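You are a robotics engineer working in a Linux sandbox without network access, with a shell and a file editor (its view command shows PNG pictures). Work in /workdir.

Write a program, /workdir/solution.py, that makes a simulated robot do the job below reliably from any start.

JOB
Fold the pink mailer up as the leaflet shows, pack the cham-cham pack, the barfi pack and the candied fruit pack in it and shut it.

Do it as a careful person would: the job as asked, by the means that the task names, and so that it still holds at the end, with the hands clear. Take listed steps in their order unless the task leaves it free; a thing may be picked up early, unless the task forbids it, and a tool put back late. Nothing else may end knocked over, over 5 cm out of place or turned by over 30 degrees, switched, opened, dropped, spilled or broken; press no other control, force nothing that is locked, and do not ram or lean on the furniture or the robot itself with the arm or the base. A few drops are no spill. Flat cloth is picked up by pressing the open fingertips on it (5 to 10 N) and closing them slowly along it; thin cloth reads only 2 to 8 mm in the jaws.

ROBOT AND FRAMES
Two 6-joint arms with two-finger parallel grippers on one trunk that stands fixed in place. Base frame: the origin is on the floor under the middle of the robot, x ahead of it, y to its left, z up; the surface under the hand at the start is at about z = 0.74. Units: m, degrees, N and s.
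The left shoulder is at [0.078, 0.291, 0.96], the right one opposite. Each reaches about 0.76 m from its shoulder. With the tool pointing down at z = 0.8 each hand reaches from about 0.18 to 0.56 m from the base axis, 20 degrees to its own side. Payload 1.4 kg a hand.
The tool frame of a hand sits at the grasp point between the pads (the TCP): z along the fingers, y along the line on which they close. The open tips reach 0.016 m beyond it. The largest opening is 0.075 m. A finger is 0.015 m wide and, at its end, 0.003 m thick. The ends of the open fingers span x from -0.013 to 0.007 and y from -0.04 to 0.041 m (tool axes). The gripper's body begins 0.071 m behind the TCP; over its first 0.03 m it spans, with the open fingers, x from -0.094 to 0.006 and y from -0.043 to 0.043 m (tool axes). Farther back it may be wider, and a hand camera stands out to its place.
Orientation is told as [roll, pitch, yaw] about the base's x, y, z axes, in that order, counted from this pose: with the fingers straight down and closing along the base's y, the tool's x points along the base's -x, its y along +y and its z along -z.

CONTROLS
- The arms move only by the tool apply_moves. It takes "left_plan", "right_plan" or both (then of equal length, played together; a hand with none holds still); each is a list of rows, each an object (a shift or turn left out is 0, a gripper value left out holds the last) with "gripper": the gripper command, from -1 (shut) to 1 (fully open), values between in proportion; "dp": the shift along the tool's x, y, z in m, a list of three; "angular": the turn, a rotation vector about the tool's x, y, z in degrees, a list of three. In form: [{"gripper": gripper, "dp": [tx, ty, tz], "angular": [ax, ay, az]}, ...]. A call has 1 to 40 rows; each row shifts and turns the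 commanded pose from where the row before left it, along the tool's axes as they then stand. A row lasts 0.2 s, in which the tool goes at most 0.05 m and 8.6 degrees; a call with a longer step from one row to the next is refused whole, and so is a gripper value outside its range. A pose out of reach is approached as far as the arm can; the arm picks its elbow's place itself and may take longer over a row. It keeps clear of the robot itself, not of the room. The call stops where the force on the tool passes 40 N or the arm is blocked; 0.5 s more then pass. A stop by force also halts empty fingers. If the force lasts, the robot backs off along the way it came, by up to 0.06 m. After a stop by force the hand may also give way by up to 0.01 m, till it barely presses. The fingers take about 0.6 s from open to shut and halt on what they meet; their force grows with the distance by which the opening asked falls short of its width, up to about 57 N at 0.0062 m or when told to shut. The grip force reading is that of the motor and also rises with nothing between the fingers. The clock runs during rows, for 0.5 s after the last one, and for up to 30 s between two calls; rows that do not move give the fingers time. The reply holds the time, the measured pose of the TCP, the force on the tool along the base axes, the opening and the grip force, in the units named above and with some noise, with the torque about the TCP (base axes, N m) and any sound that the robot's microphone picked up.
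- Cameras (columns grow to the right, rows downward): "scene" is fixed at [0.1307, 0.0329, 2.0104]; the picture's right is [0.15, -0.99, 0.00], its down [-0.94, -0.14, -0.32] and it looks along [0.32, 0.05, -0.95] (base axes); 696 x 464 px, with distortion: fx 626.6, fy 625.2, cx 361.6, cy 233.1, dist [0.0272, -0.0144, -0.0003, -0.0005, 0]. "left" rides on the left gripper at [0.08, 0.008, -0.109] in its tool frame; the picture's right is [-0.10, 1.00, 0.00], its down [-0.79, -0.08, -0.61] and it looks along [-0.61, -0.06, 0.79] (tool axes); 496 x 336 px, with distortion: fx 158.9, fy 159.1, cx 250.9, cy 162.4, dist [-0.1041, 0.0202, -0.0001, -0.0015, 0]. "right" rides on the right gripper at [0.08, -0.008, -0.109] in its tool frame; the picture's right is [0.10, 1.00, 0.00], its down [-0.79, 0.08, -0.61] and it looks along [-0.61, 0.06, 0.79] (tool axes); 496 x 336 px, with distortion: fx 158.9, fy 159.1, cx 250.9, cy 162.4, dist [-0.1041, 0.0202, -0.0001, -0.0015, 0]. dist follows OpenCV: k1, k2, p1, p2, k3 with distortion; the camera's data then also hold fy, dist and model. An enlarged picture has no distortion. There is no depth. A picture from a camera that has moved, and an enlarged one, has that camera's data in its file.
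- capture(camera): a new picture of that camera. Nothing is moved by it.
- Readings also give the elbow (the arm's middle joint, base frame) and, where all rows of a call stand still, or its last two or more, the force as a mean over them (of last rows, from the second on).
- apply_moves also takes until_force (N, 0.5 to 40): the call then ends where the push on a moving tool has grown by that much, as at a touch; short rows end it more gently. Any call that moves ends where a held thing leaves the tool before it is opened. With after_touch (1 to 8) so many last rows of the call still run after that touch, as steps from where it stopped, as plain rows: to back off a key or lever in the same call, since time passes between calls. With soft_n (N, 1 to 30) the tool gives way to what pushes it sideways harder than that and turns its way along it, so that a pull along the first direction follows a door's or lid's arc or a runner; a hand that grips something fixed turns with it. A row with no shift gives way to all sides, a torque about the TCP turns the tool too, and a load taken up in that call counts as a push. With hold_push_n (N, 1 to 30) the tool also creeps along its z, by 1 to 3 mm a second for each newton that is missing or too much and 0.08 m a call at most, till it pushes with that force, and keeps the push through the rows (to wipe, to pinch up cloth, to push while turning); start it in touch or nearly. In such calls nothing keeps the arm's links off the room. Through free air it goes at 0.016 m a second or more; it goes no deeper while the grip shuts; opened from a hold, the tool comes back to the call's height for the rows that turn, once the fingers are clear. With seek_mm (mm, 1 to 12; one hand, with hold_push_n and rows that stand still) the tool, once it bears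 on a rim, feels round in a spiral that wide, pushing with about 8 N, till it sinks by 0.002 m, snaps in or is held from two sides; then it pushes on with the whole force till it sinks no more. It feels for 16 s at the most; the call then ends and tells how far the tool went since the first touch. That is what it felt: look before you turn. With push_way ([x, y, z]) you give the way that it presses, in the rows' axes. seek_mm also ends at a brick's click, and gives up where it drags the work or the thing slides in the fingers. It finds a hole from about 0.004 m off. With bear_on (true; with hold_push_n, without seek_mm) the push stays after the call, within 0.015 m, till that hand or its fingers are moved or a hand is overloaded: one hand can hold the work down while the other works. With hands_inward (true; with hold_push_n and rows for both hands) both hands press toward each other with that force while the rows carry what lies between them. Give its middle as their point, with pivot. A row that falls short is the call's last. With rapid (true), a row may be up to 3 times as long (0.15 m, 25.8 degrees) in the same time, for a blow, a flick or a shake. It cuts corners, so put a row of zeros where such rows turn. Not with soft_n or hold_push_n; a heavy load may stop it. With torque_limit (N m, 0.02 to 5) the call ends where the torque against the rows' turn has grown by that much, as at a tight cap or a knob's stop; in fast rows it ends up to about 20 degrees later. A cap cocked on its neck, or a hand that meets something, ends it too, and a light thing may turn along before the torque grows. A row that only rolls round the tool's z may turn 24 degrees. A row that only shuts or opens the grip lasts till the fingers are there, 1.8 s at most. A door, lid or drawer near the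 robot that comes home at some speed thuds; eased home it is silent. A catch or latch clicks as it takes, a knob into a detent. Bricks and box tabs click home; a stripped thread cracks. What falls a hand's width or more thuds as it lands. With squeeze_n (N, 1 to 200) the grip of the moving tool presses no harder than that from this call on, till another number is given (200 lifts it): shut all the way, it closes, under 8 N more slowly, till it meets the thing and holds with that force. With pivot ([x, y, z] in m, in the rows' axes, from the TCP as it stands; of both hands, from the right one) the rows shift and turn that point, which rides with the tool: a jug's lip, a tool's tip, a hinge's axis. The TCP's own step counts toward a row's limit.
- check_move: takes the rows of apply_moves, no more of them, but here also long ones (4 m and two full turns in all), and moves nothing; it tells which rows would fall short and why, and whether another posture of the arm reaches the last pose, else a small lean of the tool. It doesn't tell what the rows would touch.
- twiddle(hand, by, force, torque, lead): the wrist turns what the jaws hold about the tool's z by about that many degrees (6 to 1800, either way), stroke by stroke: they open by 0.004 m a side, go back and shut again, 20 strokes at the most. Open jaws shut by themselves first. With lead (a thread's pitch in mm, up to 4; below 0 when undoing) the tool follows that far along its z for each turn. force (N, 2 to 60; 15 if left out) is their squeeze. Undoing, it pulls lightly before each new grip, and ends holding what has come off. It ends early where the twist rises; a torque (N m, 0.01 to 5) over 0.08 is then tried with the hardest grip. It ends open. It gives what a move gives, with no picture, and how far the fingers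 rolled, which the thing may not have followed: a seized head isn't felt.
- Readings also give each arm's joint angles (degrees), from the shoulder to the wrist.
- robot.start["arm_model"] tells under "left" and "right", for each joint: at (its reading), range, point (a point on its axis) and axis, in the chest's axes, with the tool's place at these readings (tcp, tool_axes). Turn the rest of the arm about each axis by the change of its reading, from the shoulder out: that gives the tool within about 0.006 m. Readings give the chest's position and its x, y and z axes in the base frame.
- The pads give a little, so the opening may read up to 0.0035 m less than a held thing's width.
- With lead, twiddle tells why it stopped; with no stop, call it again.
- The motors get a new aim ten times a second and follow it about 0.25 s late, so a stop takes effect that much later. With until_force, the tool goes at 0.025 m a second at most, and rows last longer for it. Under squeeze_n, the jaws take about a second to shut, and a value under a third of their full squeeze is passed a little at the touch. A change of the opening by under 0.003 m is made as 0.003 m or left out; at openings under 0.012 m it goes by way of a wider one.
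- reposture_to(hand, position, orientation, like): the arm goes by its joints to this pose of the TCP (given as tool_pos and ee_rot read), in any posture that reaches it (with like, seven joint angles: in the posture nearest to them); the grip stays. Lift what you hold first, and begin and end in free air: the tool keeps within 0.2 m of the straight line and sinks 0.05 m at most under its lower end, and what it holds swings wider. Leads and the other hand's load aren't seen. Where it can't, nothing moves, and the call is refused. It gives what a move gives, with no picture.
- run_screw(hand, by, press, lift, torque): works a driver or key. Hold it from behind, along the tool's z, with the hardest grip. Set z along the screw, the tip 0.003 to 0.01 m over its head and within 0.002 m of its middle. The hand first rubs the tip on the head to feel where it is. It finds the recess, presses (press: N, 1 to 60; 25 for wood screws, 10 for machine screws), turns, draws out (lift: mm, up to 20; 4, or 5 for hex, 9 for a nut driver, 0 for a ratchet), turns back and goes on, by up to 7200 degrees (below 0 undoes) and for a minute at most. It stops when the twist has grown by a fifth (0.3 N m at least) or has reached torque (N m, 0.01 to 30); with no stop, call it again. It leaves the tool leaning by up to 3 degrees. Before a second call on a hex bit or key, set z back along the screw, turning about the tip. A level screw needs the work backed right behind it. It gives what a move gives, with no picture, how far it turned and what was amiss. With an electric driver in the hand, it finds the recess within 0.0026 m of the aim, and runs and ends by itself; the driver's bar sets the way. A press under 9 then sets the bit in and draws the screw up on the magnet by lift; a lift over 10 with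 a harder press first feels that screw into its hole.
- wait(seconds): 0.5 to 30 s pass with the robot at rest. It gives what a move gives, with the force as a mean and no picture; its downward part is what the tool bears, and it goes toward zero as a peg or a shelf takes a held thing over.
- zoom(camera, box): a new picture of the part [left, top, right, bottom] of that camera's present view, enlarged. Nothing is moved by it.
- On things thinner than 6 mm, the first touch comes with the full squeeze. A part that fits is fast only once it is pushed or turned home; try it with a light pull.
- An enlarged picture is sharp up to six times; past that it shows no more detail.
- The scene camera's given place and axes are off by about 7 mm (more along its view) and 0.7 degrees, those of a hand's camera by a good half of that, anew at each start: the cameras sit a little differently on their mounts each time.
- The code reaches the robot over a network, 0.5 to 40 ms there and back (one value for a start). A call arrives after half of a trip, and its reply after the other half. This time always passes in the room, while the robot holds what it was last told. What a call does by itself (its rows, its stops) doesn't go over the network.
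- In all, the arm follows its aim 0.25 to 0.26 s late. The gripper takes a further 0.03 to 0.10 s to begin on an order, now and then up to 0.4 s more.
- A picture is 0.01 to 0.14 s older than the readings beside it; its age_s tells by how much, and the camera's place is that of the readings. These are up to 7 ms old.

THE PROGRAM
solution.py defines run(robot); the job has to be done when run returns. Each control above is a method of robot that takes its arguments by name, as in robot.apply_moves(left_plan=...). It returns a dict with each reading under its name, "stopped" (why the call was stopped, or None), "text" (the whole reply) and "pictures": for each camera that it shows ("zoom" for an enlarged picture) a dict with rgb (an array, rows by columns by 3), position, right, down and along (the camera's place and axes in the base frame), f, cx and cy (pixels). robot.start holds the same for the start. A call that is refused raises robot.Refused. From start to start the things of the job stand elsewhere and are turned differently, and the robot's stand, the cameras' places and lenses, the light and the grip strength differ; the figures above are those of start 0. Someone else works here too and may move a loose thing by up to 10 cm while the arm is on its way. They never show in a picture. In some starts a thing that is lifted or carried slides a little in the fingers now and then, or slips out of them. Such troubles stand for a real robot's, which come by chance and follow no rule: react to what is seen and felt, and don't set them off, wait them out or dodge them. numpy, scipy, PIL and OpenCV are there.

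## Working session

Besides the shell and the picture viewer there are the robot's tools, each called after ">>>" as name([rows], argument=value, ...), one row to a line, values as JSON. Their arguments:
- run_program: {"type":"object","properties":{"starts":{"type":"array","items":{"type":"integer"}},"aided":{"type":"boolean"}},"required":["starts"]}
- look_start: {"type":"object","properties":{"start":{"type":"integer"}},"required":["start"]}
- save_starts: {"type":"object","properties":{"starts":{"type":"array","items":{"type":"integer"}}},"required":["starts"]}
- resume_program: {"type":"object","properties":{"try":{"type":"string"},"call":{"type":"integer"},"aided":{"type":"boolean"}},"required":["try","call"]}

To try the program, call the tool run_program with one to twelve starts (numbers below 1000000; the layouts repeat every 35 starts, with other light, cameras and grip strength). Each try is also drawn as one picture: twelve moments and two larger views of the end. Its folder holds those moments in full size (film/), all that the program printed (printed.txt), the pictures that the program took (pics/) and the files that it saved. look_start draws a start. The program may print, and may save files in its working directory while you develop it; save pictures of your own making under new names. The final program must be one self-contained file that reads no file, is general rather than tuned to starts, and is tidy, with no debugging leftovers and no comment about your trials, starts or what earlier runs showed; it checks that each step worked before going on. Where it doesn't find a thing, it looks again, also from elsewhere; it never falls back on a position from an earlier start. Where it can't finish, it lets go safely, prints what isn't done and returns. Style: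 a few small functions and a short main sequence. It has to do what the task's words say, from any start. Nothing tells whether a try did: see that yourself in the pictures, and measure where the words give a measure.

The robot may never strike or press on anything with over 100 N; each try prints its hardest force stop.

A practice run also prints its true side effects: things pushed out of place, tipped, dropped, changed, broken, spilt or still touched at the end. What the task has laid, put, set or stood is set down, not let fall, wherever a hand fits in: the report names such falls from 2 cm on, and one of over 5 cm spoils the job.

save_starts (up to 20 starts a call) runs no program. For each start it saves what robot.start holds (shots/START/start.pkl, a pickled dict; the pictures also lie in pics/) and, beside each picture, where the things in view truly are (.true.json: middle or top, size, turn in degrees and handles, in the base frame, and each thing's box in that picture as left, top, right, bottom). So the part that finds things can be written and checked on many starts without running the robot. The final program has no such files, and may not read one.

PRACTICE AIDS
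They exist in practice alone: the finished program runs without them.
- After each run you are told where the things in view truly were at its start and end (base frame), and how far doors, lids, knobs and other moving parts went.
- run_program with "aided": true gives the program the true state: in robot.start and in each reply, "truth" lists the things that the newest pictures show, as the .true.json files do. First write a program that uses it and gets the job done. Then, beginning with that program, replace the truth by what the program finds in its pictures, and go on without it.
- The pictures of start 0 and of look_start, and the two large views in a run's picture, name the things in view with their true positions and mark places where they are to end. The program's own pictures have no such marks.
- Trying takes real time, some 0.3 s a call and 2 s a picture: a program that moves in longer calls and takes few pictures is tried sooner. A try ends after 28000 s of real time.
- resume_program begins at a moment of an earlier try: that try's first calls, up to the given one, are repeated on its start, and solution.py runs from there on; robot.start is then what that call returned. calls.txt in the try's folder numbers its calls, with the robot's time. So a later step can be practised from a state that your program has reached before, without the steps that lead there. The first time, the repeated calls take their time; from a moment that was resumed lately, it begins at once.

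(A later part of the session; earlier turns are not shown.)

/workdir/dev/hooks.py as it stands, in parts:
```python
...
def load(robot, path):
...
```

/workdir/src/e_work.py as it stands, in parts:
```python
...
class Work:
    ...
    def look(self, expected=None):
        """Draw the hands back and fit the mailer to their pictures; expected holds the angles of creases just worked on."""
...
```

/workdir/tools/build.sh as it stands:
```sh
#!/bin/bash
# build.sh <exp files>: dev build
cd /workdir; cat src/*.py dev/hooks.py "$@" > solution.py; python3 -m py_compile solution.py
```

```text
truly, at the start (base frame, m): pink mailer middle [0.518, 0.027, 0.741], turned 71.0 degrees; cham-cham pack middle [0.423, -0.301, 0.752], turned 31.0 degrees; pink mailer inside top [0.514, 0.028, 0.743], turned 71.0 degrees; barfi pack middle [0.43, 0.266, 0.75], turned 34.0 degrees; candied fruit pack middle [0.73, -0.209, 0.75], turned -157.0 degrees; pink mailer left inner wall middle [0.458, -0.144, 0.741], turned to -0.0 degrees (shut 90.0, open 0.0); pink mailer tuck flap middle [0.297, 0.105, 0.741], turned to -0.0 degrees (shut 90.0, open 0.0); pink mailer left wall top middle [0.468, -0.115, 0.741], turned to -0.0 degrees (shut 90.0, open 0.0); pink mailer lid middle [0.367, 0.08, 0.741], turned to -0.0 degrees (shut 90.0, open 0.0); pink mailer left back ear middle [0.408, -0.048, 0.741], turned to 0.0 degrees (shut 90.0, open 0.0); pink mailer right lid wing middle [0.4, 0.172, 0.741], turned to 0.0 degrees (shut 90.0, open 0.0); pink mailer left outer wall middle [0.479, -0.084, 0.741], turned to -0.0 degrees (shut 90.0, open 0.0); pink mailer left lid wing middle [0.335, -0.013, 0.741], turned to 0.0 degrees (shut 90.0, open 0.0); pink mailer back wall middle [0.442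, 0.053, 0.741], turned to -0.0 degrees (shut 90.0, open 0.0); pink mailer right back ear middle [0.479, 0.154, 0.741], turned to 0.0 degrees (shut 90.0, open 0.0); pink mailer left front ear middle [0.557, -0.101, 0.741], turned to -0.0 degrees (shut 90.0, open 0.0)
truly, at the end (base frame, m): pink mailer right wall top middle [0.468, -0.089, 0.799], turned to 91.5 degrees (shut 90.0, open 0.0); pink mailer left wall top middle [0.465, 0.082, 0.799], turned to 93.2 degrees (shut 90.0, open 0.0); pink mailer right outer wall middle [0.468, -0.092, 0.771], turned to 89.5 degrees (shut 90.0, open 0.0); pink mailer right lid wing middle [0.469, -0.08, 0.776], turned to 91.9 degrees (shut 90.0, open 0.0); pink mailer left outer wall middle [0.465, 0.085, 0.771], turned to 89.5 degrees (shut 90.0, open 0.0); pink mailer right inner wall middle [0.468, -0.085, 0.771], turned to 87.8 degrees (shut 90.0, open 0.0); pink mailer left lid wing middle [0.466, 0.073, 0.776], turned to 92.5 degrees (shut 90.0, open 0.0); pink mailer left inner wall middle [0.465, 0.078, 0.771], turned to 86.1 degrees (shut 90.0, open 0.0); pink mailer lid middle [0.467, -0.003, 0.797], turned to 91.3 degrees (shut 90.0, open 0.0); pink mailer front wall middle [0.414, -0.004, 0.77], turned to 89.1 degrees (shut 90.0, open 0.0); pink mailer tuck flap middle [0.417, -0.004, 0.769], turned to 88.2 degrees (shut 90.0, open 0.0); brass pillar sleeve middle [0.474, -0.427, 0.789], turned -90.0 degrees; steel leg sleeve middle [0.422, -0.427, 0.773], turned -90.0 degrees; pink mailer back wall middle [0.517, -0.002, 0.771], turned to 91.3 degrees (shut 90.0, open 0.0); brass pillar sleeve middle [0.474, -0.482, 0.789], turned -90.0 degrees; steel leg sleeve middle [0.422, -0.482, 0.773], turned -90.0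 degrees
truly, parts that move: pink mailer left inner wall turns from 90 (shut) to 0 (open) degrees: -0 at the start, -0 to 111.4 on the way, 86.1 at the end; pink mailer tuck flap turns from 90 (shut) to 0 (open) degrees: -0 at the start, -0.3 to 123.7 on the way, 88.2 at the end; pink mailer left wall top turns from 90 (shut) to 0 (open) degrees: -0 at the start, -0 to 97 on the way, 93.2 at the end; pink mailer lid turns from 90 (shut) to 0 (open) degrees: -0 at the start, -0.9 to 91.4 on the way, 91.3 at the end; pink mailer left back ear turns from 90 (shut) to 0 (open) degrees: 0 at the start, 0 to 165.7 on the way, 89.4 at the end; pink mailer right lid wing turns from 90 (shut) to 0 (open) degrees: 0 at the start, -0.3 to 166.6 on the way, 91.9 at the end; pink mailer left outer wall turns from 90 (shut) to 0 (open) degrees: -0 at the start, -0.1 to 90.4 on the way, 89.5 at the end; pink mailer left lid wing turns from 90 (shut) to 0 (open) degrees: 0 at the start, 0 to 168.8 on the way, 92.5 at the end

start 133: the program ran to its end; ended at 777 s after 360 calls; force stops 0; side effects: none; picture: runs/099_start133/film.png
truly, at the start (base frame, m): pink mailer middle [0.333, 0.119, 0.741], turned -89.0 degrees; cham-cham pack middle [0.278, -0.136, 0.752], turned 107.0 degrees; pink mailer inside top [0.337, 0.119, 0.743], turned -89.0 degrees; barfi pack middle [0.305, 0.382, 0.75], turned -145.0 degrees; candied fruit pack middle [0.468, -0.174, 0.75], turned 145.0 degrees; pink mailer left outer wall middle [0.332, 0.236, 0.741], turned to -0.0 degrees (shut 90.0, open 0.0); pink mailer left wall top middle [0.332, 0.269, 0.741], turned to -0.0 degrees (shut 90.0, open 0.0); pink mailer left front ear middle [0.253, 0.225, 0.741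], turned to -0.0 degrees (shut 90.0, open 0.0); pink mailer left inner wall middle [0.331, 0.3, 0.741], turned to -0.0 degrees (shut 90.0, open 0.0); pink mailer right front ear middle [0.256, 0.011, 0.741], turned to -0.0 degrees (shut 90.0, open 0.0); pink mailer left back ear middle [0.411, 0.227, 0.741], turned to 0.0 degrees (shut 90.0, open 0.0); pink mailer right wall top middle [0.335, -0.031, 0.741], turned to -0.0 degrees (shut 90.0, open 0.0); pink mailer right inner wall middle [0.336, -0.062, 0.741], turned to -0.0 degrees (shut 90.0, open 0.0); pink mailer right outer wall middle [0.335, 0.001, 0.741], turned to -0.0 degrees (shut 90.0, open 0.0); pink mailer front wall middle [0.253, 0.118, 0.741], turned to 0.0 degrees (shut 90.0, open 0.0); pink mailer back wall middle [0.414, 0.12, 0.741], turned to -0.0 degrees (shut 90.0, open 0.0)
truly, at the end (base frame, m): brass pillar sleeve middle [0.374, -0.277, 0.789], turned -91.0 degrees; brass pillar sleeve middle [0.374, -0.332, 0.789], turned -90.0 degrees; steel leg sleeve middle [0.322, -0.277, 0.773], turned -90.0 degrees; pink mailer right wall top middle [0.449, -0.094, 0.799], turned to 91.2 degrees (shut 90.0, open 0.0); pink mailer left wall top middle [0.45, 0.076, 0.799], turned to 94.4 degrees (shut 90.0, open 0.0); pink mailer right outer wall middle [0.448, -0.098, 0.771], turned to 89.5 degrees (shut 90.0, open 0.0); steel leg sleeve middle [0.322, -0.332, 0.773], turned -90.0 degrees; pink mailer right lid wing middle [0.45, -0.085, 0.776], turned to 92.5 degrees (shut 90.0, open 0.0); pink mailer left outer wall middle [0.45, 0.079, 0.771], turned to 89.5 degrees (shut 90.0, open 0.0); pink mailer right inner wall middle [0.449, -0.091, 0.771], turned to 88.1 degrees (shut 90.0, open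 0.0); pink mailer left lid wing middle [0.451, 0.067, 0.776], turned to 92.1 degrees (shut 90.0, open 0.0); pink mailer left inner wall middle [0.45, 0.072, 0.771], turned to 84.8 degrees (shut 90.0, open 0.0); brass pillar sleeve middle [0.374, -0.387, 0.789], turned -90.0 degrees; peg board middle [0.348, -0.357, 0.754], turned -90.0 degrees; steel leg sleeve middle [0.322, -0.387, 0.773], turned -90.0 degrees; pink mailer lid middle [0.449, -0.009, 0.797], turned to 91.3 degrees (shut 90.0, open 0.0)
truly, parts that move: pink mailer left outer wall turns from 90 (shut) to 0 (open) degrees: -0 at the start, -0 to 90.5 on the way, 89.5 at the end; pink mailer left wall top turns from 90 (shut) to 0 (open) degrees: -0 at the start, -0 to 94.6 on the way, 94.4 at the end; pink mailer left front ear turns from 90 (shut) to 0 (open) degrees: -0 at the start, -15.9 to 154.7 on the way, 89.4 at the end; pink mailer left inner wall turns from 90 (shut) to 0 (open) degrees: -0 at the start, -0 to 111.3 on the way, 84.8 at the end; pink mailer right front ear turns from 90 (shut) to 0 (open) degrees: -0 at the start, -15.9 to 154.3 on the way, 89.4 at the end; pink mailer left back ear turns from 90 (shut) to 0 (open) degrees: 0 at the start, 0 to 168.4 on the way, 89.4 at the end; pink mailer right wall top turns from 90 (shut) to 0 (open) degrees: -0 at the start, -0 to 93 on the way, 91.2 at the end; pink mailer right inner wall turns from 90 (shut) to 0 (open) degrees: -0 at the start, -0 to 111.1 on the way, 88.1 at the end

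start 134: the program ran to its end; ended at 840 s after 375 calls; force stops 0; side effects: none; picture: runs/099_start134/film.png
truly, at the start (base frame, m): pink mailer middle [0.465, 0.039, 0.741], turned 55.0 degrees; cham-cham pack middle [0.663, -0.225, 0.752], turned 119.0 degrees; pink mailer inside top [0.462, 0.042, 0.743], turned 55.0 degrees; barfi pack middle [0.552, 0.389, 0.75], turned -155.0 degrees; candied fruit pack middle [0.495, -0.209, 0.75], turned 36.0 degrees; pink mailer left inner wall middle [0.361, -0.109, 0.741], turned to 0.0 degrees (shut 90.0, open 0.0); pink mailer left wall top middle [0.379, -0.083, 0.741], turned to 0.0 degrees (shut 90.0, open 0.0); pink mailer left outer wall middle [0.397, -0.057, 0.741], turned to -0.0 degrees (shut 90.0, open 0.0); steel leg sleeve middle [0.422, -0.327, 0.773], turned -90.0 degrees; pink mailer left front ear middle [0.468, -0.094, 0.741], turned to -0.0 degrees (shut 90.0, open 0.0); brass pillar sleeve middle [0.474, -0.327, 0.789], turned -90.0 degrees; pink mailer left back ear middle [0.339, -0.003, 0.741], turned to 0.0 degrees (shut 90.0, open 0.0); pink mailer left lid wing middle [0.278, 0.051, 0.741], turned to -0.0 degrees (shut 90.0, open 0.0); pink mailer tuck flap middle [0.273, 0.174, 0.741], turned to -0.0 degrees (shut 90.0, open 0.0); pink mailer lid middle [0.334, 0.131, 0.741], turned to -0.0 degrees (shut 90.0, open 0.0); steel leg sleeve middle [0.422, -0.382, 0.773], turned -90.0 degrees
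truly, at the end (base frame, m): pink mailer right wall top middle [0.428, -0.103, 0.799], turned to 91.7 degrees (shut 90.0, open 0.0); brass pillar sleeve middle [0.474, -0.327, 0.789], turned -90.0 degrees; pink mailer left wall top middle [0.436, 0.068, 0.799], turned to 92.8 degrees (shut 90.0, open 0.0); steel leg sleeve middle [0.422, -0.327, 0.773], turned -90.0 degrees; pink mailer right outer wall middle [0.428, -0.106, 0.771], turned to 89.5 degrees (shut 90.0, open 0.0); pink mailer right lid wing middle [0.43, -0.094, 0.776], turned to 91.8 degrees (shut 90.0, open 0.0); pink mailer right inner wall middle [0.428, -0.099, 0.771], turned to 87.6 degrees (shut 90.0, open 0.0); pink mailer left outer wall middle [0.436, 0.071, 0.771], turned to 89.5 degrees (shut 90.0, open 0.0); pink mailer left lid wing middle [0.437, 0.059, 0.776], turned to 91.5 degrees (shut 90.0, open 0.0); pink mailer left inner wall middle [0.436, 0.064, 0.771], turned to 86.5 degrees (shut 90.0, open 0.0); brass pillar sleeve middle [0.474, -0.382, 0.789], turned -90.0 degrees; steel leg sleeve middle [0.422, -0.382, 0.773], turned -90.0 degrees; pink mailer lid middle [0.432, -0.018, 0.797], turned to 91.4 degrees (shut 90.0, open 0.0); brass pillar sleeve middle [0.474, -0.437, 0.789], turned -90.0 degrees; steel leg sleeve middle [0.422, -0.437, 0.773], turned -90.0 degrees; pink mailer front wall middle [0.38, -0.015, 0.77], turned to 89.2 degrees (shut 90.0, open 0.0)
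truly, parts that move: pink mailer left inner wall turns from 90 (shut) to 0 (open) degrees: 0 at the start, 0 to 111.8 on the way, 86.5 at the end; pink mailer left wall top turns from 90 (shut) to 0 (open) degrees: 0 at the start, 0 to 93 on the way, 92.8 at the end; pink mailer left outer wall turns from 90 (shut) to 0 (open) degrees: -0 at the start, -0 to 90.4 on the way, 89.5 at the end; pink mailer left front ear turns from 90 (shut) to 0 (open) degrees: -0 at the start, -13.3 to 154.7 on the way, 89.4 at the end; pink mailer left back ear turns from 90 (shut) to 0 (open) degrees: 0 at the start, 0 to 164.5 on the way, 89.4 at the end; pink mailer left lid wing turns from 90 (shut) to 0 (open) degrees: -0 at the start, -0 to 168.1 on the way, 91.5 at the end; pink mailer tuck flap turns from 90 (shut) to 0 (open) degrees: -0 at the start, -0.6 to 130.3 on the way, 88.2 at the end; pink mailer lid turns from 90 (shut) to 0 (open) degrees: -0 at the start, -1.6 to 91.4 on the way, 91.4 at the end

start 135: the program ran to its end; ended at 736 s after 339 calls; force stops 0; side effects: none; picture: runs/099_start135/film.png
truly, at the start (base frame, m): pink mailer middle [0.394, 0.063, 0.741], turned -109.0 degrees; cham-cham pack middle [0.582, -0.192, 0.752], turned 62.0 degrees; pink mailer inside top [0.398, 0.062, 0.743], turned -109.0 degrees; barfi pack middle [0.462, 0.34, 0.75], turned 22.0 degrees; candied fruit pack middle [0.445, -0.172, 0.75], turned 67.0 degrees; steel leg sleeve middle [0.372, -0.432, 0.773], turned -90.0 degrees; steel leg sleeve middle [0.372, -0.487, 0.773], turned -90.0 degrees; pink mailer left front ear middle [0.354, 0.191, 0.741], turned to -0.0 degrees (shut 90.0, open 0.0); press spindle middle [0.398,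 -0.542, 0.786], turned 90.0 degrees; steel leg sleeve middle [0.372, -0.377, 0.773], turned -90.0 degrees; brass pillar sleeve middle [0.424, -0.432, 0.789], turned -90.0 degrees; brass pillar sleeve middle [0.424, -0.487, 0.789], turned -90.0 degrees; pink mailer left outer wall middle [0.432, 0.175, 0.741], turned to -0.0 degrees (shut 90.0, open 0.0); pink mailer front wall middle [0.318, 0.09, 0.741], turned to 0.0 degrees (shut 90.0, open 0.0); pink mailer left wall top middle [0.443, 0.205, 0.741], turned to -0.0 degrees (shut 90.0, open 0.0); brass pillar sleeve middle [0.424, -0.377, 0.789], turned -90.0 degrees
truly, at the end (base frame, m): pink mailer right wall top middle [0.464, -0.095, 0.799], turned to 91.5 degrees (shut 90.0, open 0.0); pink mailer left wall top middle [0.464, 0.076, 0.799], turned to 93.4 degrees (shut 90.0, open 0.0); pink mailer left outer wall middle [0.464, 0.079, 0.771], turned to 89.5 degrees (shut 90.0, open 0.0); pink mailer right outer wall middle [0.464, -0.098, 0.771], turned to 89.5 degrees (shut 90.0, open 0.0); brass pillar sleeve middle [0.424, -0.377, 0.789], turned -90.0 degrees; pink mailer right lid wing middle [0.465, -0.086, 0.776], turned to 90.8 degrees (shut 90.0, open 0.0); pink mailer left lid wing middle [0.465, 0.067, 0.776], turned to 90.7 degrees (shut 90.0, open 0.0); pink mailer right inner wall middle [0.464, -0.091, 0.771], turned to 87.8 degrees (shut 90.0, open 0.0); pink mailer left inner wall middle [0.464, 0.072, 0.771], turned to 85.8 degrees (shut 90.0, open 0.0); steel leg sleeve middle [0.372, -0.377, 0.773], turned -90.0 degrees; pink mailer lid middle [0.464, -0.01, 0.797], turned to 91.4 degrees (shut 90.0, open 0.0); brass pillar sleeve middle [0.424, -0.432, 0.789], turned -90.0 degrees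; pink mailer front wall middle [0.412, -0.01, 0.77], turned to 89.1 degrees (shut 90.0, open 0.0); steel leg sleeve middle [0.372, -0.432, 0.773], turned -90.0 degrees; brass pillar sleeve middle [0.424, -0.487, 0.789], turned -90.0 degrees; peg board middle [0.398, -0.457, 0.754], turned -90.0 degrees
truly, parts that move: pink mailer left front ear turns from 90 (shut) to 0 (open) degrees: -0 at the start, -14.7 to 154.2 on the way, 89.4 at the end; pink mailer left outer wall turns from 90 (shut) to 0 (open) degrees: -0 at the start, -0 to 90.5 on the way, 89.5 at the end; pink mailer front wall turns from 90 (shut) to 0 (open) degrees: 0 at the start, 0 to 141.8 on the way, 89.1 at the end; pink mailer left wall top turns from 90 (shut) to 0 (open) degrees: -0 at the start, -0 to 93.6 on the way, 93.4 at the end; pink mailer right inner wall turns from 90 (shut) to 0 (open) degrees: -0 at the start, -0 to 111.1 on the way, 87.8 at the end; pink mailer left inner wall turns from 90 (shut) to 0 (open) degrees: -0 at the start, -0 to 111.4 on the way, 85.8 at the end; pink mailer right wall top turns from 90 (shut) to 0 (open) degrees: -0 at the start, -0 to 93.3 on the way, 91.5 at the end; pink mailer right outer wall turns from 90 (shut) to 0 (open) degrees: -0 at the start, -0.1 to 90.5 on the way, 89.5 at the end
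```

```bash
cd /workdir; for d in runs/099_*; do echo $d $(wc -c < $d/printed.txt) $(ls $d/film | tr '\n' ' '); done | cut -c1-250; cat runs/099_start118/printed.txt; ls runs/099_start118 runs/099_start118/pics | head -20; grep -n -i "stop\|force" runs/099_start118/calls.txt | head -5; head -5 runs/099_start118/calls.txt | cut -c1-300; cat tools/mm.py
```

```text
runs/099_start118 0 00_0s.png 01_26s.png 02_74s.png 03_99s.png 04_128s.png 05_185s.png 06_244s.png 07_342s.png 08_431s.png 09_533s.png 10_738s.png 11_796s.png
runs/099_start119 0 00_0s.png 01_26s.png 02_67s.png 03_97s.png 04_127s.png 05_161s.png 06_235s.png 07_299s.png 08_373s.png 09_464s.png 10_642s.png 11_728s.png
runs/099_start120 0 00_0s.png 01_26s.png 02_68s.png 03_93s.png 04_122s.png 05_181s.png 06_231s.png 07_336s.png 08_417s.png 09_516s.png 10_714s.png 11_757s.png
runs/099_start121 0 00_0s.png 01_28s.png 02_53s.png 03_95s.png 04_126s.png 05_161s.png 06_209s.png 07_261s.png 08_335s.png 09_463s.png 10_581s.png 11_715s.png
runs/099_start128 0 00_0s.png 01_45s.png 02_72s.png 03_112s.png 04_158s.png 05_199s.png 06_281s.png 07_352s.png 08_501s.png 09_689s.png 10_769s.png 11_869s.png
runs/099_start129 0 00_0s.png 01_28s.png 02_67s.png 03_94s.png 04_124s.png 05_181s.png 06_227s.png 07_324s.png 08_403s.png 09_502s.png 10_695s.png 11_753s.png
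runs/099_start130 0 00_0s.png 01_27s.png 02_64s.png 03_93s.png 04_123s.png 05_158s.png 06_230s.png 07_290s.png 08_365s.png 09_454s.png 10_624s.png 11_726s.png
runs/099_start131 0 00_0s.png 01_27s.png 02_67s.png 03_93s.png 04_125s.png 05_165s.png 06_235s.png 07_300s.png 08_377s.png 09_468s.png 10_652s.png 11_739s.png
runs/099_start132 0 00_0s.png 01_28s.png 02_68s.png 03_90s.png 04_135s.png 05_176s.png 06_254s.png 07_323s.png 08_458s.png 09_568s.png 10_743s.png 11_813s.png
runs/099_start133 0 00_0s.png 01_26s.png 02_71s.png 03_97s.png 04_125s.png 05_181s.png 06_234s.png 07_332s.png 08_412s.png 09_511s.png 10_706s.png 11_777s.png
runs/099_start134 0 00_0s.png 01_46s.png 02_70s.png 03_106s.png 04_143s.png 05_204s.png 06_261s.png 07_367s.png 08_453s.png 09_631s.png 10_747s.png 11_840s.png
runs/099_start135 0 00_0s.png 01_26s.png 02_65s.png 03_92s.png 04_121s.png 05_157s.png 06_228s.png 07_292s.png 08_367s.png 09_454s.png 10_635s.png 11_736s.png
runs/099_start118:
calls.txt
film
film.png
pics
printed.txt
solution.py

runs/099_start118/pics:
000_left.json
000_left.png
000_right.json
000_right.png
000_scene.json
000_scene.png
002_left.json
002_left.png
003_right.json
003_right.png
006_left.json
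1 2.4 s apply_moves
2 2.4 s capture
3 2.4 s capture
4 5.6 s apply_moves
5 5.6 s capture
import sys,cv2,numpy as np
# usage: mm.py out cols width files...
out,cols,w=sys.argv[1],int(sys.argv[2]),int(sys.argv[3])
ims=[]
for f in sys.argv[4:]:
    im=cv2.imread(f); h=int(im.shape[0]*w/im.shape[1]); im=cv2.resize(im,(w,h),interpolation=cv2.INTER_AREA if w<im.shape[1] else cv2.INTER_CUBIC)
    cv2.putText(im,f.split('/')[-1][:-4],(4,16),0,0.55,(0,255,255),1,cv2.LINE_AA); ims.append(im)
H=max(i.shape[0] for i in ims)
ims=[np.pad(i,((0,H-i.shape[0]),(0,0),(0,0))) for i in ims]
while len(ims)%cols: ims.append(ims[0]*0)
cv2.imwrite(out,np.vstack([np.hstack(ims[i:i+cols]) for i in range(0,len(ims),cols)]),[cv2.IMWRITE_JPEG_QUALITY,88])
```

```bash
cd /workdir; python3 - <<'EOF'
import glob,cv2,numpy as np,os,json
rows=[]
for d in sorted(glob.glob('runs/099_*')):
    L=sorted(glob.glob(d+'/pics/*_left.png')); R=sorted(glob.glob(d+'/pics/*_right.png'))
    # right pics: last look(s) and the look before the lid
    nums=[int(os.path.basename(f)[:3]) for f in R]
    k=max(i for i in range(1,len(nums)) if nums[i]-nums[i-1]>10)
    def crop(f):
        j=json.load(open(f[:-4]+'.json')); im=cv2.imread(f)
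        p=np.array([0.46,-0.01,0.79])-np.array(j['position']); z=p@j['along']; f_=j.get('f',j.get('fx'))
        u,v=int(j['cx']+f_*(p@j['right'])/z),int(j['cy']+f_*(p@j['down'])/z)
        im=np.pad(im,((80,80),(80,80),(0,0)))
        return cv2.resize(im[v+80-62:v+80+62,u+80-62:u+80+62],(248,248),interpolation=cv2.INTER_CUBIC)
    t=np.hstack([crop(R[k-2]),crop(R[-1])]); cv2.putText(t,d[-3:],(4,18),0,0.6,(0,255,255),2); rows.append(t)
cv2.imwrite('/tmp/m.png',np.vstack([np.hstack(rows[i:i+3]) for i in range(0,12,3)]))
EOF
```

```text
(no output)
```

View /tmp/m.png

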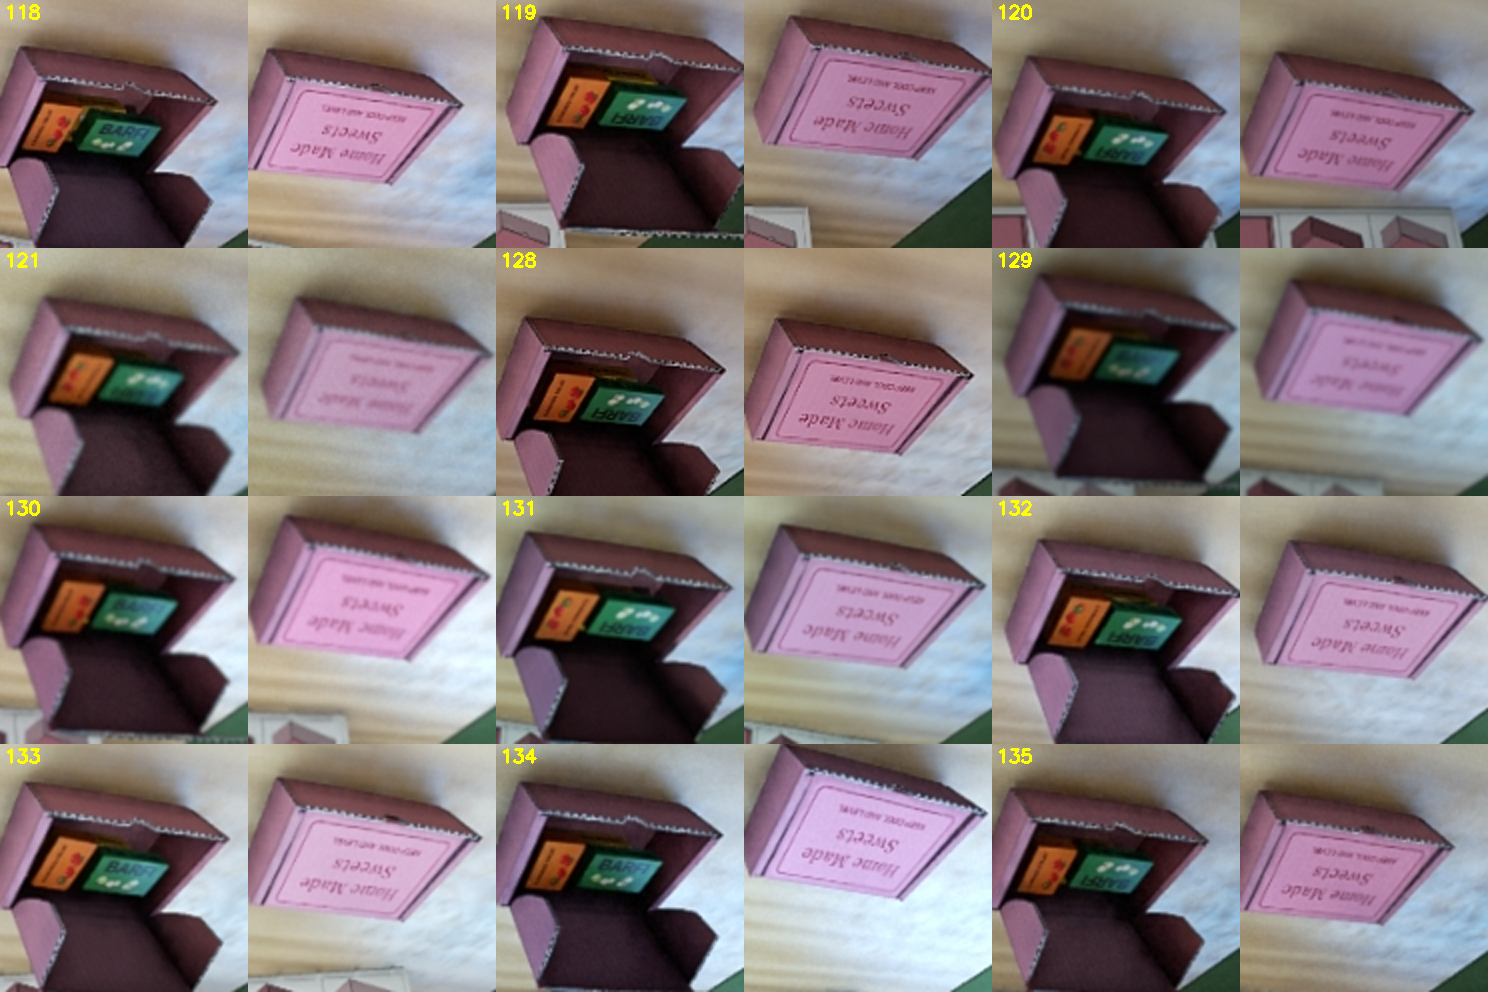

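```bash
cd /workdir; cp -r src old/src_099; tools/build.sh; cat tools/brief.sh
```

```text
#!/bin/bash
# brief.sh run: looks, tries and failures of a run
grep -E "LOOK|TRY|FAILED|STOP|TEXT|REFUSED|GIVEN|real|CHECKPOINT|END|Error|File" /workdir/runs/$1/log.txt | sed -E 's/ cpu[0-9.]+ .*//; s/agreed //; s/ +/ /g' | cut -c1-${2:-150}
```

>>> run_program(starts=[171,172,173,174,157,158,159,160,161,162,152,151], aided=true)

```text
start 171: the program ran to its end; ended at 871 s after 398 calls; force stops 0; side effects: none; picture: runs/100_start171/film.png
truly, at the start (base frame, m): pink mailer middle [0.444, 0.133, 0.741], turned -84.0 degrees; cham-cham pack middle [0.395, -0.177, 0.752], turned 145.0 degrees; pink mailer inside top [0.448, 0.133, 0.743], turned -84.0 degrees; barfi pack middle [0.357, 0.395, 0.75], turned 11.0 degrees; candied fruit pack middle [0.612, -0.038, 0.75], turned 61.0 degrees; press spindle middle [0.398, -0.442, 0.786], turned 90.0 degrees; pink mailer left front ear middle [0.354, 0.231, 0.741], turned to -0.0 degrees (shut 90.0, open 0.0); steel leg sleeve middle [0.372, -0.387, 0.773], turned -90.0 degrees; pink mailer left wall top middle [0.428, 0.282, 0.741], turned to -0.0 degrees (shut 90.0, open 0.0); pink mailer left outer wall middle [0.431, 0.25, 0.741], turned to -0.0 degrees (shut 90.0, open 0.0); pink mailer left inner wall middle [0.425, 0.313, 0.741], turned to -0.0 degrees (shut 90.0, open 0.0); brass pillar sleeve middle [0.424, -0.387, 0.789], turned -90.0 degrees; steel leg sleeve middle [0.372, -0.332, 0.773], turned -90.0 degrees; brass pillar sleeve middle [0.424, -0.332, 0.789], turned -90.0 degrees; pink mailer front wall middle [0.364, 0.125, 0.741], turned to 0.0 degrees (shut 90.0, open 0.0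); peg board middle [0.398, -0.357, 0.754], turned -90.0 degrees
truly, at the end (base frame, m): brass pillar sleeve middle [0.424, -0.277, 0.789], turned -90.0 degrees; steel leg sleeve middle [0.372, -0.277, 0.773], turned -90.0 degrees; brass pillar sleeve middle [0.424, -0.332, 0.789], turned -90.0 degrees; pink mailer right wall top middle [0.454, -0.105, 0.799], turned to 91.3 degrees (shut 90.0, open 0.0); pink mailer left wall top middle [0.457, 0.065, 0.799], turned to 93.1 degrees (shut 90.0, open 0.0); steel leg sleeve middle [0.372, -0.332, 0.773], turned -90.0 degrees; pink mailer right outer wall middle [0.454, -0.109, 0.771], turned to 89.5 degrees (shut 90.0, open 0.0); pink mailer left outer wall middle [0.457, 0.068, 0.771], turned to 89.5 degrees (shut 90.0, open 0.0); pink mailer right lid wing middle [0.456, -0.096, 0.776], turned to 92.3 degrees (shut 90.0, open 0.0); pink mailer right inner wall middle [0.454, -0.102, 0.771], turned to 88.0 degrees (shut 90.0, open 0.0); pink mailer left lid wing middle [0.458, 0.057, 0.776], turned to 90.2 degrees (shut 90.0, open 0.0); pink mailer left inner wall middle [0.457, 0.061, 0.771], turned to 86.2 degrees (shut 90.0, open 0.0); brass pillar sleeve middle [0.424, -0.387, 0.789], turned -90.0 degrees; steel leg sleeve middle [0.372, -0.387, 0.773], turned -90.0 degrees; peg board middle [0.398, -0.357, 0.754], turned -90.0 degrees; pink mailer lid middle [0.456, -0.02, 0.797], turned to 91.3 degrees (shut 90.0, open 0.0)
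truly, parts that move: pink mailer left front ear turns from 90 (shut) to 0 (open) degrees: -0 at the start, -12.9 to 154.9 on the way, 89.4 at the end; pink mailer left wall top turns from 90 (shut) to 0 (open) degrees: -0 at the start, -0 to 98.4 on the way, 93.1 at the end; pink mailer left outer wall turns from 90 (shut) to 0 (open) degrees: -0 at the start, -0 to 90.5 on the way, 89.5 at the end; pink mailer left inner wall turns from 90 (shut) to 0 (open) degrees: -0 at the start, -0 to 111.5 on the way, 86.2 at the end; pink mailer front wall turns from 90 (shut) to 0 (open) degrees: 0 at the start, 0 to 141 on the way, 89.1 at the end; pink mailer left back ear turns from 90 (shut) to 0 (open) degrees: 0 at the start, 0 to 161.7 on the way, 89.4 at the end; pink mailer back wall turns from 90 (shut) to 0 (open) degrees: -0 at the start, -0 to 91.3 on the way, 91.3 at the end; pink mailer right inner wall turns from 90 (shut) to 0 (open) degrees: -0 at the start, -0 to 111.1 on the way, 88 at the end

start 172: the program ran to its end; ended at 807 s after 374 calls; force stops 0; side effects: none; picture: runs/100_start172/film.png
truly, at the start (base frame, m): pink mailer middle [0.354, 0.092, 0.741], turned -123.0 degrees; cham-cham pack middle [0.286, -0.172, 0.752], turned 105.0 degrees; pink mailer inside top [0.358, 0.09, 0.743], turned -123.0 degrees; barfi pack middle [0.26, 0.274, 0.75], turned -130.0 degrees; candied fruit pack middle [0.43, -0.271, 0.75], turned 99.0 degrees; pink mailer front wall middle [0.287, 0.135, 0.741], turned to 0.0 degrees (shut 90.0, open 0.0); pink mailer right inner wall middle [0.256, -0.061, 0.741], turned to -0.0 degrees (shut 90.0, open 0.0); pink mailer right wall top middle [0.273, -0.034, 0.741], turned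 to -0.0 degrees (shut 90.0, open 0.0); pink mailer right back ear middle [0.363, -0.041, 0.741], turned to 0.0 degrees (shut 90.0, open 0.0); pink mailer left front ear middle [0.346, 0.225, 0.741], turned to -0.0 degrees (shut 90.0, open 0.0); pink mailer right outer wall middle [0.291, -0.007, 0.741], turned to -0.0 degrees (shut 90.0, open 0.0); pink mailer right front ear middle [0.23, 0.044, 0.741], turned to -0.0 degrees (shut 90.0, open 0.0); pink mailer left outer wall middle [0.418, 0.19, 0.741], turned to -0.0 degrees (shut 90.0, open 0.0); pink mailer back wall middle [0.422, 0.048, 0.741], turned to -0.0 degrees (shut 90.0, open 0.0); pink mailer right lid wing middle [0.435, -0.077, 0.741], turned to 0.0 degrees (shut 90.0, open 0.0); pink mailer left wall top middle [0.436, 0.218, 0.741], turned to -0.0 degrees (shut 90.0, open 0.0)
truly, at the end (base frame, m): pink mailer middle [0.482, -0.013, 0.741], turned -90.0 degrees; pink mailer right wall top middle [0.482, -0.098, 0.799], turned to 91.5 degrees (shut 90.0, open 0.0); pink mailer left wall top middle [0.483, 0.072, 0.799], turned to 93.2 degrees (shut 90.0, open 0.0); pink mailer right outer wall middle [0.482, -0.102, 0.771], turned to 89.5 degrees (shut 90.0, open 0.0); pink mailer left outer wall middle [0.483, 0.075, 0.771], turned to 89.5 degrees (shut 90.0, open 0.0); pink mailer left lid wing middle [0.484, 0.064, 0.776], turned to 88.9 degrees (shut 90.0, open 0.0); pink mailer right inner wall middle [0.482, -0.095, 0.771], turned to 87.8 degrees (shut 90.0, open 0.0); pink mailer left inner wall middle [0.483, 0.068, 0.771], turned to 86.1 degrees (shut 90.0, open 0.0); pink mailer right lid wing middle [0.483, -0.087, 0.776], turned to 98.7 degrees (shut 90.0, open 0.0); brass pillar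 sleeve middle [0.324, -0.377, 0.789], turned -90.0 degrees; pink mailer lid middle [0.483, -0.013, 0.797], turned to 91.5 degrees (shut 90.0, open 0.0); pink mailer front wall middle [0.431, -0.013, 0.77], turned to 89.3 degrees (shut 90.0, open 0.0); pink mailer tuck flap middle [0.434, -0.013, 0.769], turned to 88.0 degrees (shut 90.0, open 0.0); brass pillar sleeve middle [0.324, -0.432, 0.789], turned -90.0 degrees; pink mailer back wall middle [0.533, -0.014, 0.771], turned to 91.2 degrees (shut 90.0, open 0.0); brass pillar sleeve middle [0.324, -0.487, 0.789], turned -90.0 degrees
truly, parts that move: pink mailer front wall turns from 90 (shut) to 0 (open) degrees: 0 at the start, 0 to 142.2 on the way, 89.3 at the end; pink mailer right inner wall turns from 90 (shut) to 0 (open) degrees: -0 at the start, -0 to 111.3 on the way, 87.8 at the end; pink mailer right wall top turns from 90 (shut) to 0 (open) degrees: -0 at the start, -0 to 93.2 on the way, 91.5 at the end; pink mailer right back ear turns from 90 (shut) to 0 (open) degrees: 0 at the start, 0 to 156.6 on the way, 89.4 at the end; pink mailer left front ear turns from 90 (shut) to 0 (open) degrees: -0 at the start, -16.2 to 154 on the way, 89.4 at the end; pink mailer right outer wall turns from 90 (shut) to 0 (open) degrees: -0 at the start, -0 to 90.5 on the way, 89.5 at the end; pink mailer right front ear turns from 90 (shut) to 0 (open) degrees: -0 at the start, -16.2 to 155.2 on the way, 89.4 at the end; pink mailer left outer wall turns from 90 (shut) to 0 (open) degrees: -0 at the start, -0 to 90.4 on the way, 89.5 at the end

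start 173: the program ran to its end; ended at 748 s after 342 calls; force stops 1, the hardest at 40 N; side effects: none; picture: runs/100_start173/film.png
truly, at the start (base frame, m): pink mailer middle [0.346, 0.085, 0.741], turned -101.0 degrees; cham-cham pack middle [0.343, -0.217, 0.752], turned -90.0 degrees; pink mailer inside top [0.35, 0.084, 0.743], turned -101.0 degrees; barfi pack middle [0.448, 0.362, 0.75], turned 27.0 degrees; candied fruit pack middle [0.637, -0.118, 0.75], turned 2.0 degrees; pink mailer left outer wall middle [0.368, 0.201, 0.741], turned to -0.0 degrees (shut 90.0, open 0.0); pink mailer left wall top middle [0.374, 0.232, 0.741], turned to -0.0 degrees (shut 90.0, open 0.0); pink mailer left front ear middle [0.288, 0.206, 0.741], turned to -0.0 degrees (shut 90.0, open 0.0); pink mailer left inner wall middle [0.38, 0.263, 0.741], turned to -0.0 degrees (shut 90.0, open 0.0); pink mailer left back ear middle [0.444, 0.176, 0.741], turned to 0.0 degrees (shut 90.0, open 0.0); pink mailer front wall middle [0.267, 0.1, 0.741], turned to 0.0 degrees (shut 90.0, open 0.0); pink mailer back wall middle [0.425, 0.07, 0.741], turned to -0.0 degrees (shut 90.0, open 0.0); pink mailer right wall top middle [0.318, -0.062, 0.741], turned to -0.0 degrees (shut 90.0, open 0.0); pink mailer right inner wall middle [0.312, -0.093, 0.741], turned to -0.0 degrees (shut 90.0, open 0.0); pink mailer right front ear middle [0.248, -0.005, 0.741], turned to -0.0 degrees (shut 90.0, open 0.0); pink mailer right outer wall middle [0.324, -0.03, 0.741], turned to -0.0 degrees (shut 90.0, open 0.0)
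truly, at the end (base frame, m): pink mailer middle [0.454, -0.002, 0.741], turned -90.0 degrees; pink mailer right wall top middle [0.455, -0.087, 0.799], turned to 91.8 degrees (shut 90.0, open 0.0); pink mailer left wall top middle [0.454, 0.083, 0.799], turned to 93.4 degrees (shut 90.0, open 0.0); brass pillar sleeve middle [0.324, -0.327, 0.789], turned -90.0 degrees; pink mailer right outer wall middle [0.455, -0.09, 0.771], turned to 89.5 degrees (shut 90.0, open 0.0); pink mailer right lid wing middle [0.456, -0.078, 0.776], turned to 92.2 degrees (shut 90.0, open 0.0); pink mailer left outer wall middle [0.454, 0.087, 0.771], turned to 89.5 degrees (shut 90.0, open 0.0); pink mailer right inner wall middle [0.455, -0.083, 0.771], turned to 87.5 degrees (shut 90.0, open 0.0); pink mailer left lid wing middle [0.455, 0.074, 0.776], turned to 92.0 degrees (shut 90.0, open 0.0); pink mailer left inner wall middle [0.454, 0.08, 0.771], turned to 85.9 degrees (shut 90.0, open 0.0); brass pillar sleeve middle [0.324, -0.382, 0.789], turned -90.0 degrees; pink mailer lid middle [0.455, -0.002, 0.797], turned to 91.5 degrees (shut 90.0, open 0.0); pink mailer front wall middle [0.402, -0.002, 0.77], turned to 89.3 degrees (shut 90.0, open 0.0); brass pillar sleeve middle [0.324, -0.437, 0.789], turned -90.0 degrees; pink mailer back wall middle [0.505, -0.002, 0.771], turned to 91.2 degrees (shut 90.0, open 0.0); green cradle middle [0.489, -0.427, 0.746], turned -90.0 degrees
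truly, parts that move: pink mailer left outer wall turns from 90 (shut) to 0 (open) degrees: -0 at the start, -0 to 90.5 on the way, 89.5 at the end; pink mailer left wall top turns from 90 (shut) to 0 (open) degrees: -0 at the start, -0 to 94.9 on the way, 93.4 at the end; pink mailer left front ear turns from 90 (shut) to 0 (open) degrees: -0 at the start, -12.3 to 152.8 on the way, 89.4 at the end; pink mailer left inner wall turns from 90 (shut) to 0 (open) degrees: -0 at the start, -0 to 111.3 on the way, 85.9 at the end; pink mailer left back ear turns from 90 (shut) to 0 (open) degrees: 0 at the start, 0 to 166 on the way, 89.5 at the end; pink mailer front wall turns from 90 (shut) to 0 (open) degrees: 0 at the start, 0 to 140.7 on the way, 89.3 at the end; pink mailer back wall turns from 90 (shut) to 0 (open) degrees: -0 at the start, -0 to 91.3 on the way, 91.2 at the end; pink mailer right wall top turns from 90 (shut) to 0 (open) degrees: -0 at the start, -0 to 93.6 on the way, 91.8 at the end

start 174: the program ran to its end; ended at 715 s after 329 calls; force stops 0; side effects: none; picture: runs/100_start174/film.png
truly, at the start (base frame, m): pink mailer middle [0.412, -0.017, 0.741], turned -97.0 degrees; cham-cham pack middle [0.369, -0.308, 0.752], turned -166.0 degrees; pink mailer inside top [0.416, -0.018, 0.743], turned -97.0 degrees; barfi pack middle [0.47, 0.261, 0.75], turned 16.0 degrees; candied fruit pack middle [0.538, -0.327, 0.75], turned 36.0 degrees; pink mailer front wall middle [0.333, -0.007, 0.741], turned to 0.0 degrees (shut 90.0, open 0.0); pink mailer left front ear middle [0.347, 0.099, 0.741], turned to -0.0 degrees (shut 90.0, open 0.0); steel leg sleeve middle [0.372, -0.482, 0.773], turned -90.0 degrees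; steel leg sleeve middle [0.372, -0.537, 0.773], turned -90.0 degrees; steel leg sleeve middle [0.372, -0.427, 0.773], turned -90.0 degrees; pink mailer left outer wall middle [0.427, 0.099, 0.741], turned to -0.0 degrees (shut 90.0, open 0.0); press spindle middle [0.398, -0.592, 0.786], turned 90.0 degrees; brass pillar sleeve middle [0.424, -0.482, 0.789], turned -90.0 degrees; pink mailer right front ear middle [0.321, -0.114, 0.741], turned to -0.0 degrees (shut 90.0, open 0.0); brass pillar sleeve middle [0.424, -0.537, 0.789], turned -90.0 degrees; brass pillar sleeve middle [0.424, -0.427, 0.789], turned -90.0 degrees
truly, at the end (base frame, m): pink mailer right wall top middle [0.463, -0.097, 0.799], turned to 91.5 degrees (shut 90.0, open 0.0); pink mailer left wall top middle [0.462, 0.074, 0.799], turned to 92.8 degrees (shut 90.0, open 0.0); pink mailer right outer wall middle [0.463, -0.1, 0.771], turned to 89.5 degrees (shut 90.0, open 0.0); pink mailer left outer wall middle [0.462, 0.077, 0.771], turned to 89.5 degrees (shut 90.0, open 0.0); pink mailer right lid wing middle [0.464, -0.087, 0.776], turned to 93.0 degrees (shut 90.0, open 0.0); pink mailer right inner wall middle [0.463, -0.093, 0.771], turned to 87.8 degrees (shut 90.0, open 0.0); pink mailer left lid wing middle [0.463, 0.065, 0.776], turned to 91.6 degrees (shut 90.0, open 0.0); pink mailer left inner wall middle [0.462, 0.07, 0.771], turned to 86.5 degrees (shut 90.0, open 0.0); pink mailer lid middle [0.463, -0.011, 0.797], turned to 91.3 degrees (shut 90.0, open 0.0); brass pillar sleeve middle [0.424, -0.427, 0.789], turned -90.0 degrees; pink mailer front wall middle [0.411, -0.012, 0.77], turned to 89.1 degrees (shut 90.0, open 0.0); pink mailer tuck flap middle [0.414,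 -0.012, 0.769], turned to 88.2 degrees (shut 90.0, open 0.0); steel leg sleeve middle [0.372, -0.427, 0.773], turned -90.0 degrees; pink mailer back wall middle [0.514, -0.011, 0.771], turned to 91.3 degrees (shut 90.0, open 0.0); brass pillar sleeve middle [0.424, -0.482, 0.789], turned -90.0 degrees; steel leg sleeve middle [0.372, -0.482, 0.773], turned -90.0 degrees
truly, parts that move: pink mailer front wall turns from 90 (shut) to 0 (open) degrees: 0 at the start, 0 to 143.2 on the way, 89.1 at the end; pink mailer left front ear turns from 90 (shut) to 0 (open) degrees: -0 at the start, -19.1 to 155.5 on the way, 89.4 at the end; pink mailer left outer wall turns from 90 (shut) to 0 (open) degrees: -0 at the start, -0 to 90.5 on the way, 89.5 at the end; pink mailer right front ear turns from 90 (shut) to 0 (open) degrees: -0 at the start, -19.1 to 154 on the way, 89.4 at the end; pink mailer right inner wall turns from 90 (shut) to 0 (open) degrees: -0 at the start, -0 to 111.3 on the way, 87.8 at the end; pink mailer right wall top turns from 90 (shut) to 0 (open) degrees: -0 at the start, -0 to 93.8 on the way, 91.5 at the end; pink mailer right outer wall turns from 90 (shut) to 0 (open) degrees: -0 at the start, -0 to 90.5 on the way, 89.5 at the end; pink mailer left inner wall turns from 90 (shut) to 0 (open) degrees: -0 at the start, -0 to 111.5 on the way, 86.5 at the end

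start 157: the program ran to its end; ended at 727 s after 341 calls; force stops 0; side effects: none; picture: runs/100_start157/film.png
truly, at the start (base frame, m): pink mailer middle [0.362, -0.003, 0.741], turned -67.0 degrees; cham-cham pack middle [0.399, -0.304, 0.752], turned -172.0 degrees; pink mailer inside top [0.366, -0.002, 0.743], turned -67.0 degrees; barfi pack middle [0.297, 0.319, 0.75], turned 78.0 degrees; candied fruit pack middle [0.529, -0.223, 0.75], turned 13.0 degrees; pink mailer left outer wall middle [0.316, 0.105, 0.741], turned to -0.0 degrees (shut 90.0, open 0.0); pink mailer left wall top middle [0.304, 0.135, 0.741], turned to -0.0 degrees (shut 90.0, open 0.0); pink mailer right front ear middle [0.331, -0.133, 0.741], turned to -0.0 degrees (shut 90.0, open 0.0); pink mailer left front ear middle [0.247, 0.065, 0.741], turned to -0.0 degrees (shut 90.0, open 0.0); pink mailer left back ear middle [0.393, 0.127, 0.741], turned to 0.0 degrees (shut 90.0, open 0.0); pink mailer left inner wall middle [0.291, 0.164, 0.741], turned to -0.0 degrees (shut 90.0, open 0.0); brass pillar sleeve middle [0.374, -0.377, 0.789], turned -90.0 degrees; pink mailer right inner wall middle [0.432, -0.17, 0.741], turned to -0.0 degrees (shut 90.0, open 0.0); pink mailer right wall top middle [0.42, -0.141, 0.741], turned to -0.0 degrees (shut 90.0, open 0.0); pink mailer front wall middle [0.288, -0.034, 0.741], turned to 0.0 degrees (shut 90.0, open 0.0); pink mailer back wall middle [0.436, 0.028, 0.741], turned to -0.0 degrees (shut 90.0, open 0.0)
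truly, at the end (base frame, m): pink mailer right wall top middle [0.468, -0.094, 0.799], turned to 92.2 degrees (shut 90.0, open 0.0); pink mailer left wall top middle [0.465, 0.077, 0.799], turned to 93.2 degrees (shut 90.0, open 0.0); pink mailer right outer wall middle [0.468, -0.097, 0.771], turned to 89.5 degrees (shut 90.0, open 0.0); pink mailer right lid wing middle [0.469, -0.085, 0.776], turned to 92.0 degrees (shut 90.0, open 0.0); pink mailer left outer wall middle [0.465, 0.08, 0.771], turned to 89.5 degrees (shut 90.0, open 0.0); pink mailer right inner wall middle [0.468, -0.09, 0.771], turned to 87.1 degrees (shut 90.0, open 0.0); brass pillar sleeve middle [0.374, -0.377, 0.789], turned -90.0 degrees; pink mailer left lid wing middle [0.466, 0.068, 0.776], turned to 91.2 degrees (shut 90.0, open 0.0); pink mailer left inner wall middle [0.465, 0.073, 0.771], turned to 86.1 degrees (shut 90.0, open 0.0); steel leg sleeve middle [0.322, -0.377, 0.773], turned -90.0 degrees; pink mailer lid middle [0.467, -0.009, 0.797], turned to 91.4 degrees (shut 90.0, open 0.0); brass pillar sleeve middle [0.374, -0.432, 0.789], turned -90.0 degrees; pink mailer front wall middle [0.415, -0.01, 0.77], turned to 89.1 degrees (shut 90.0, open 0.0); steel leg sleeve middle [0.322, -0.432, 0.773], turned -90.0 degrees; brass pillar sleeve middle [0.374, -0.487, 0.789], turned -90.0 degrees; peg board middle [0.348, -0.457, 0.754], turned -90.0 degrees
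truly, parts that move: pink mailer left outer wall turns from 90 (shut) to 0 (open) degrees: -0 at the start, -0.1 to 90.4 on the way, 89.5 at the end; pink mailer left wall top turns from 90 (shut) to 0 (open) degrees: -0 at the start, -0 to 93.3 on the way, 93.2 at the end; pink mailer right front ear turns from 90 (shut) to 0 (open) degrees: -0 at the start, -12.9 to 154.9 on the way, 89.4 at the end; pink mailer left front ear turns from 90 (shut) to 0 (open) degrees: -0 at the start, -12.9 to 153.9 on the way, 89.4 at the end; pink mailer left back ear turns from 90 (shut) to 0 (open) degrees: 0 at the start, 0 to 165.3 on the way, 89.4 at the end; pink mailer left inner wall turns from 90 (shut) to 0 (open) degrees: -0 at the start, -0 to 111.4 on the way, 86.1 at the end; pink mailer right inner wall turns from 90 (shut) to 0 (open) degrees: -0 at the start, -0 to 111.2 on the way, 87.1 at the end; pink mailer right wall top turns from 90 (shut) to 0 (open) degrees: -0 at the start, -0 to 94.2 on the way, 92.2 at the end

start 158: the program ran to its end; ended at 242 s after 138 calls; force stops 0; side effects: none; picture: runs/100_start158/film.png
truly, at the start (base frame, m): pink mailer middle [0.44, -0.031, 0.741], turned -71.0 degrees; cham-cham pack middle [0.493, -0.274, 0.752], turned -10.0 degrees; pink mailer inside top [0.444, -0.029, 0.743], turned -71.0 degrees; barfi pack middle [0.422, 0.214, 0.75], turned 179.0 degrees; candied fruit pack middle [0.451, -0.352, 0.75], turned 160.0 degrees; pink mailer left front ear middle [0.331, 0.045, 0.741], turned to -0.0 degrees (shut 90.0, open 0.0); pink mailer right front ear middle [0.4, -0.158, 0.741], turned to -0.0 degrees (shut 90.0, open 0.0); pink mailer front wall middle [0.364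, -0.057, 0.741], turned to 0.0 degrees (shut 90.0, open 0.0); pink mailer left outer wall middle [0.402, 0.081, 0.741], turned to -0.0 degrees (shut 90.0, open 0.0); pink mailer left wall top middle [0.392, 0.111, 0.741], turned to -0.0 degrees (shut 90.0, open 0.0); pink mailer left inner wall middle [0.382, 0.141, 0.741], turned to -0.0 degrees (shut 90.0, open 0.0); pink mailer right inner wall middle [0.499, -0.202, 0.741], turned to -0.0 degrees (shut 90.0, open 0.0); pink mailer right wall top middle [0.489, -0.173, 0.741], turned to -0.0 degrees (shut 90.0, open 0.0); brass pillar sleeve middle [0.424, -0.477, 0.789], turned -90.0 degrees; steel leg sleeve middle [0.372, -0.477, 0.773], turned -90.0 degrees; pink mailer right outer wall middle [0.478, -0.142, 0.741], turned to -0.0 degrees (shut 90.0, open 0.0)
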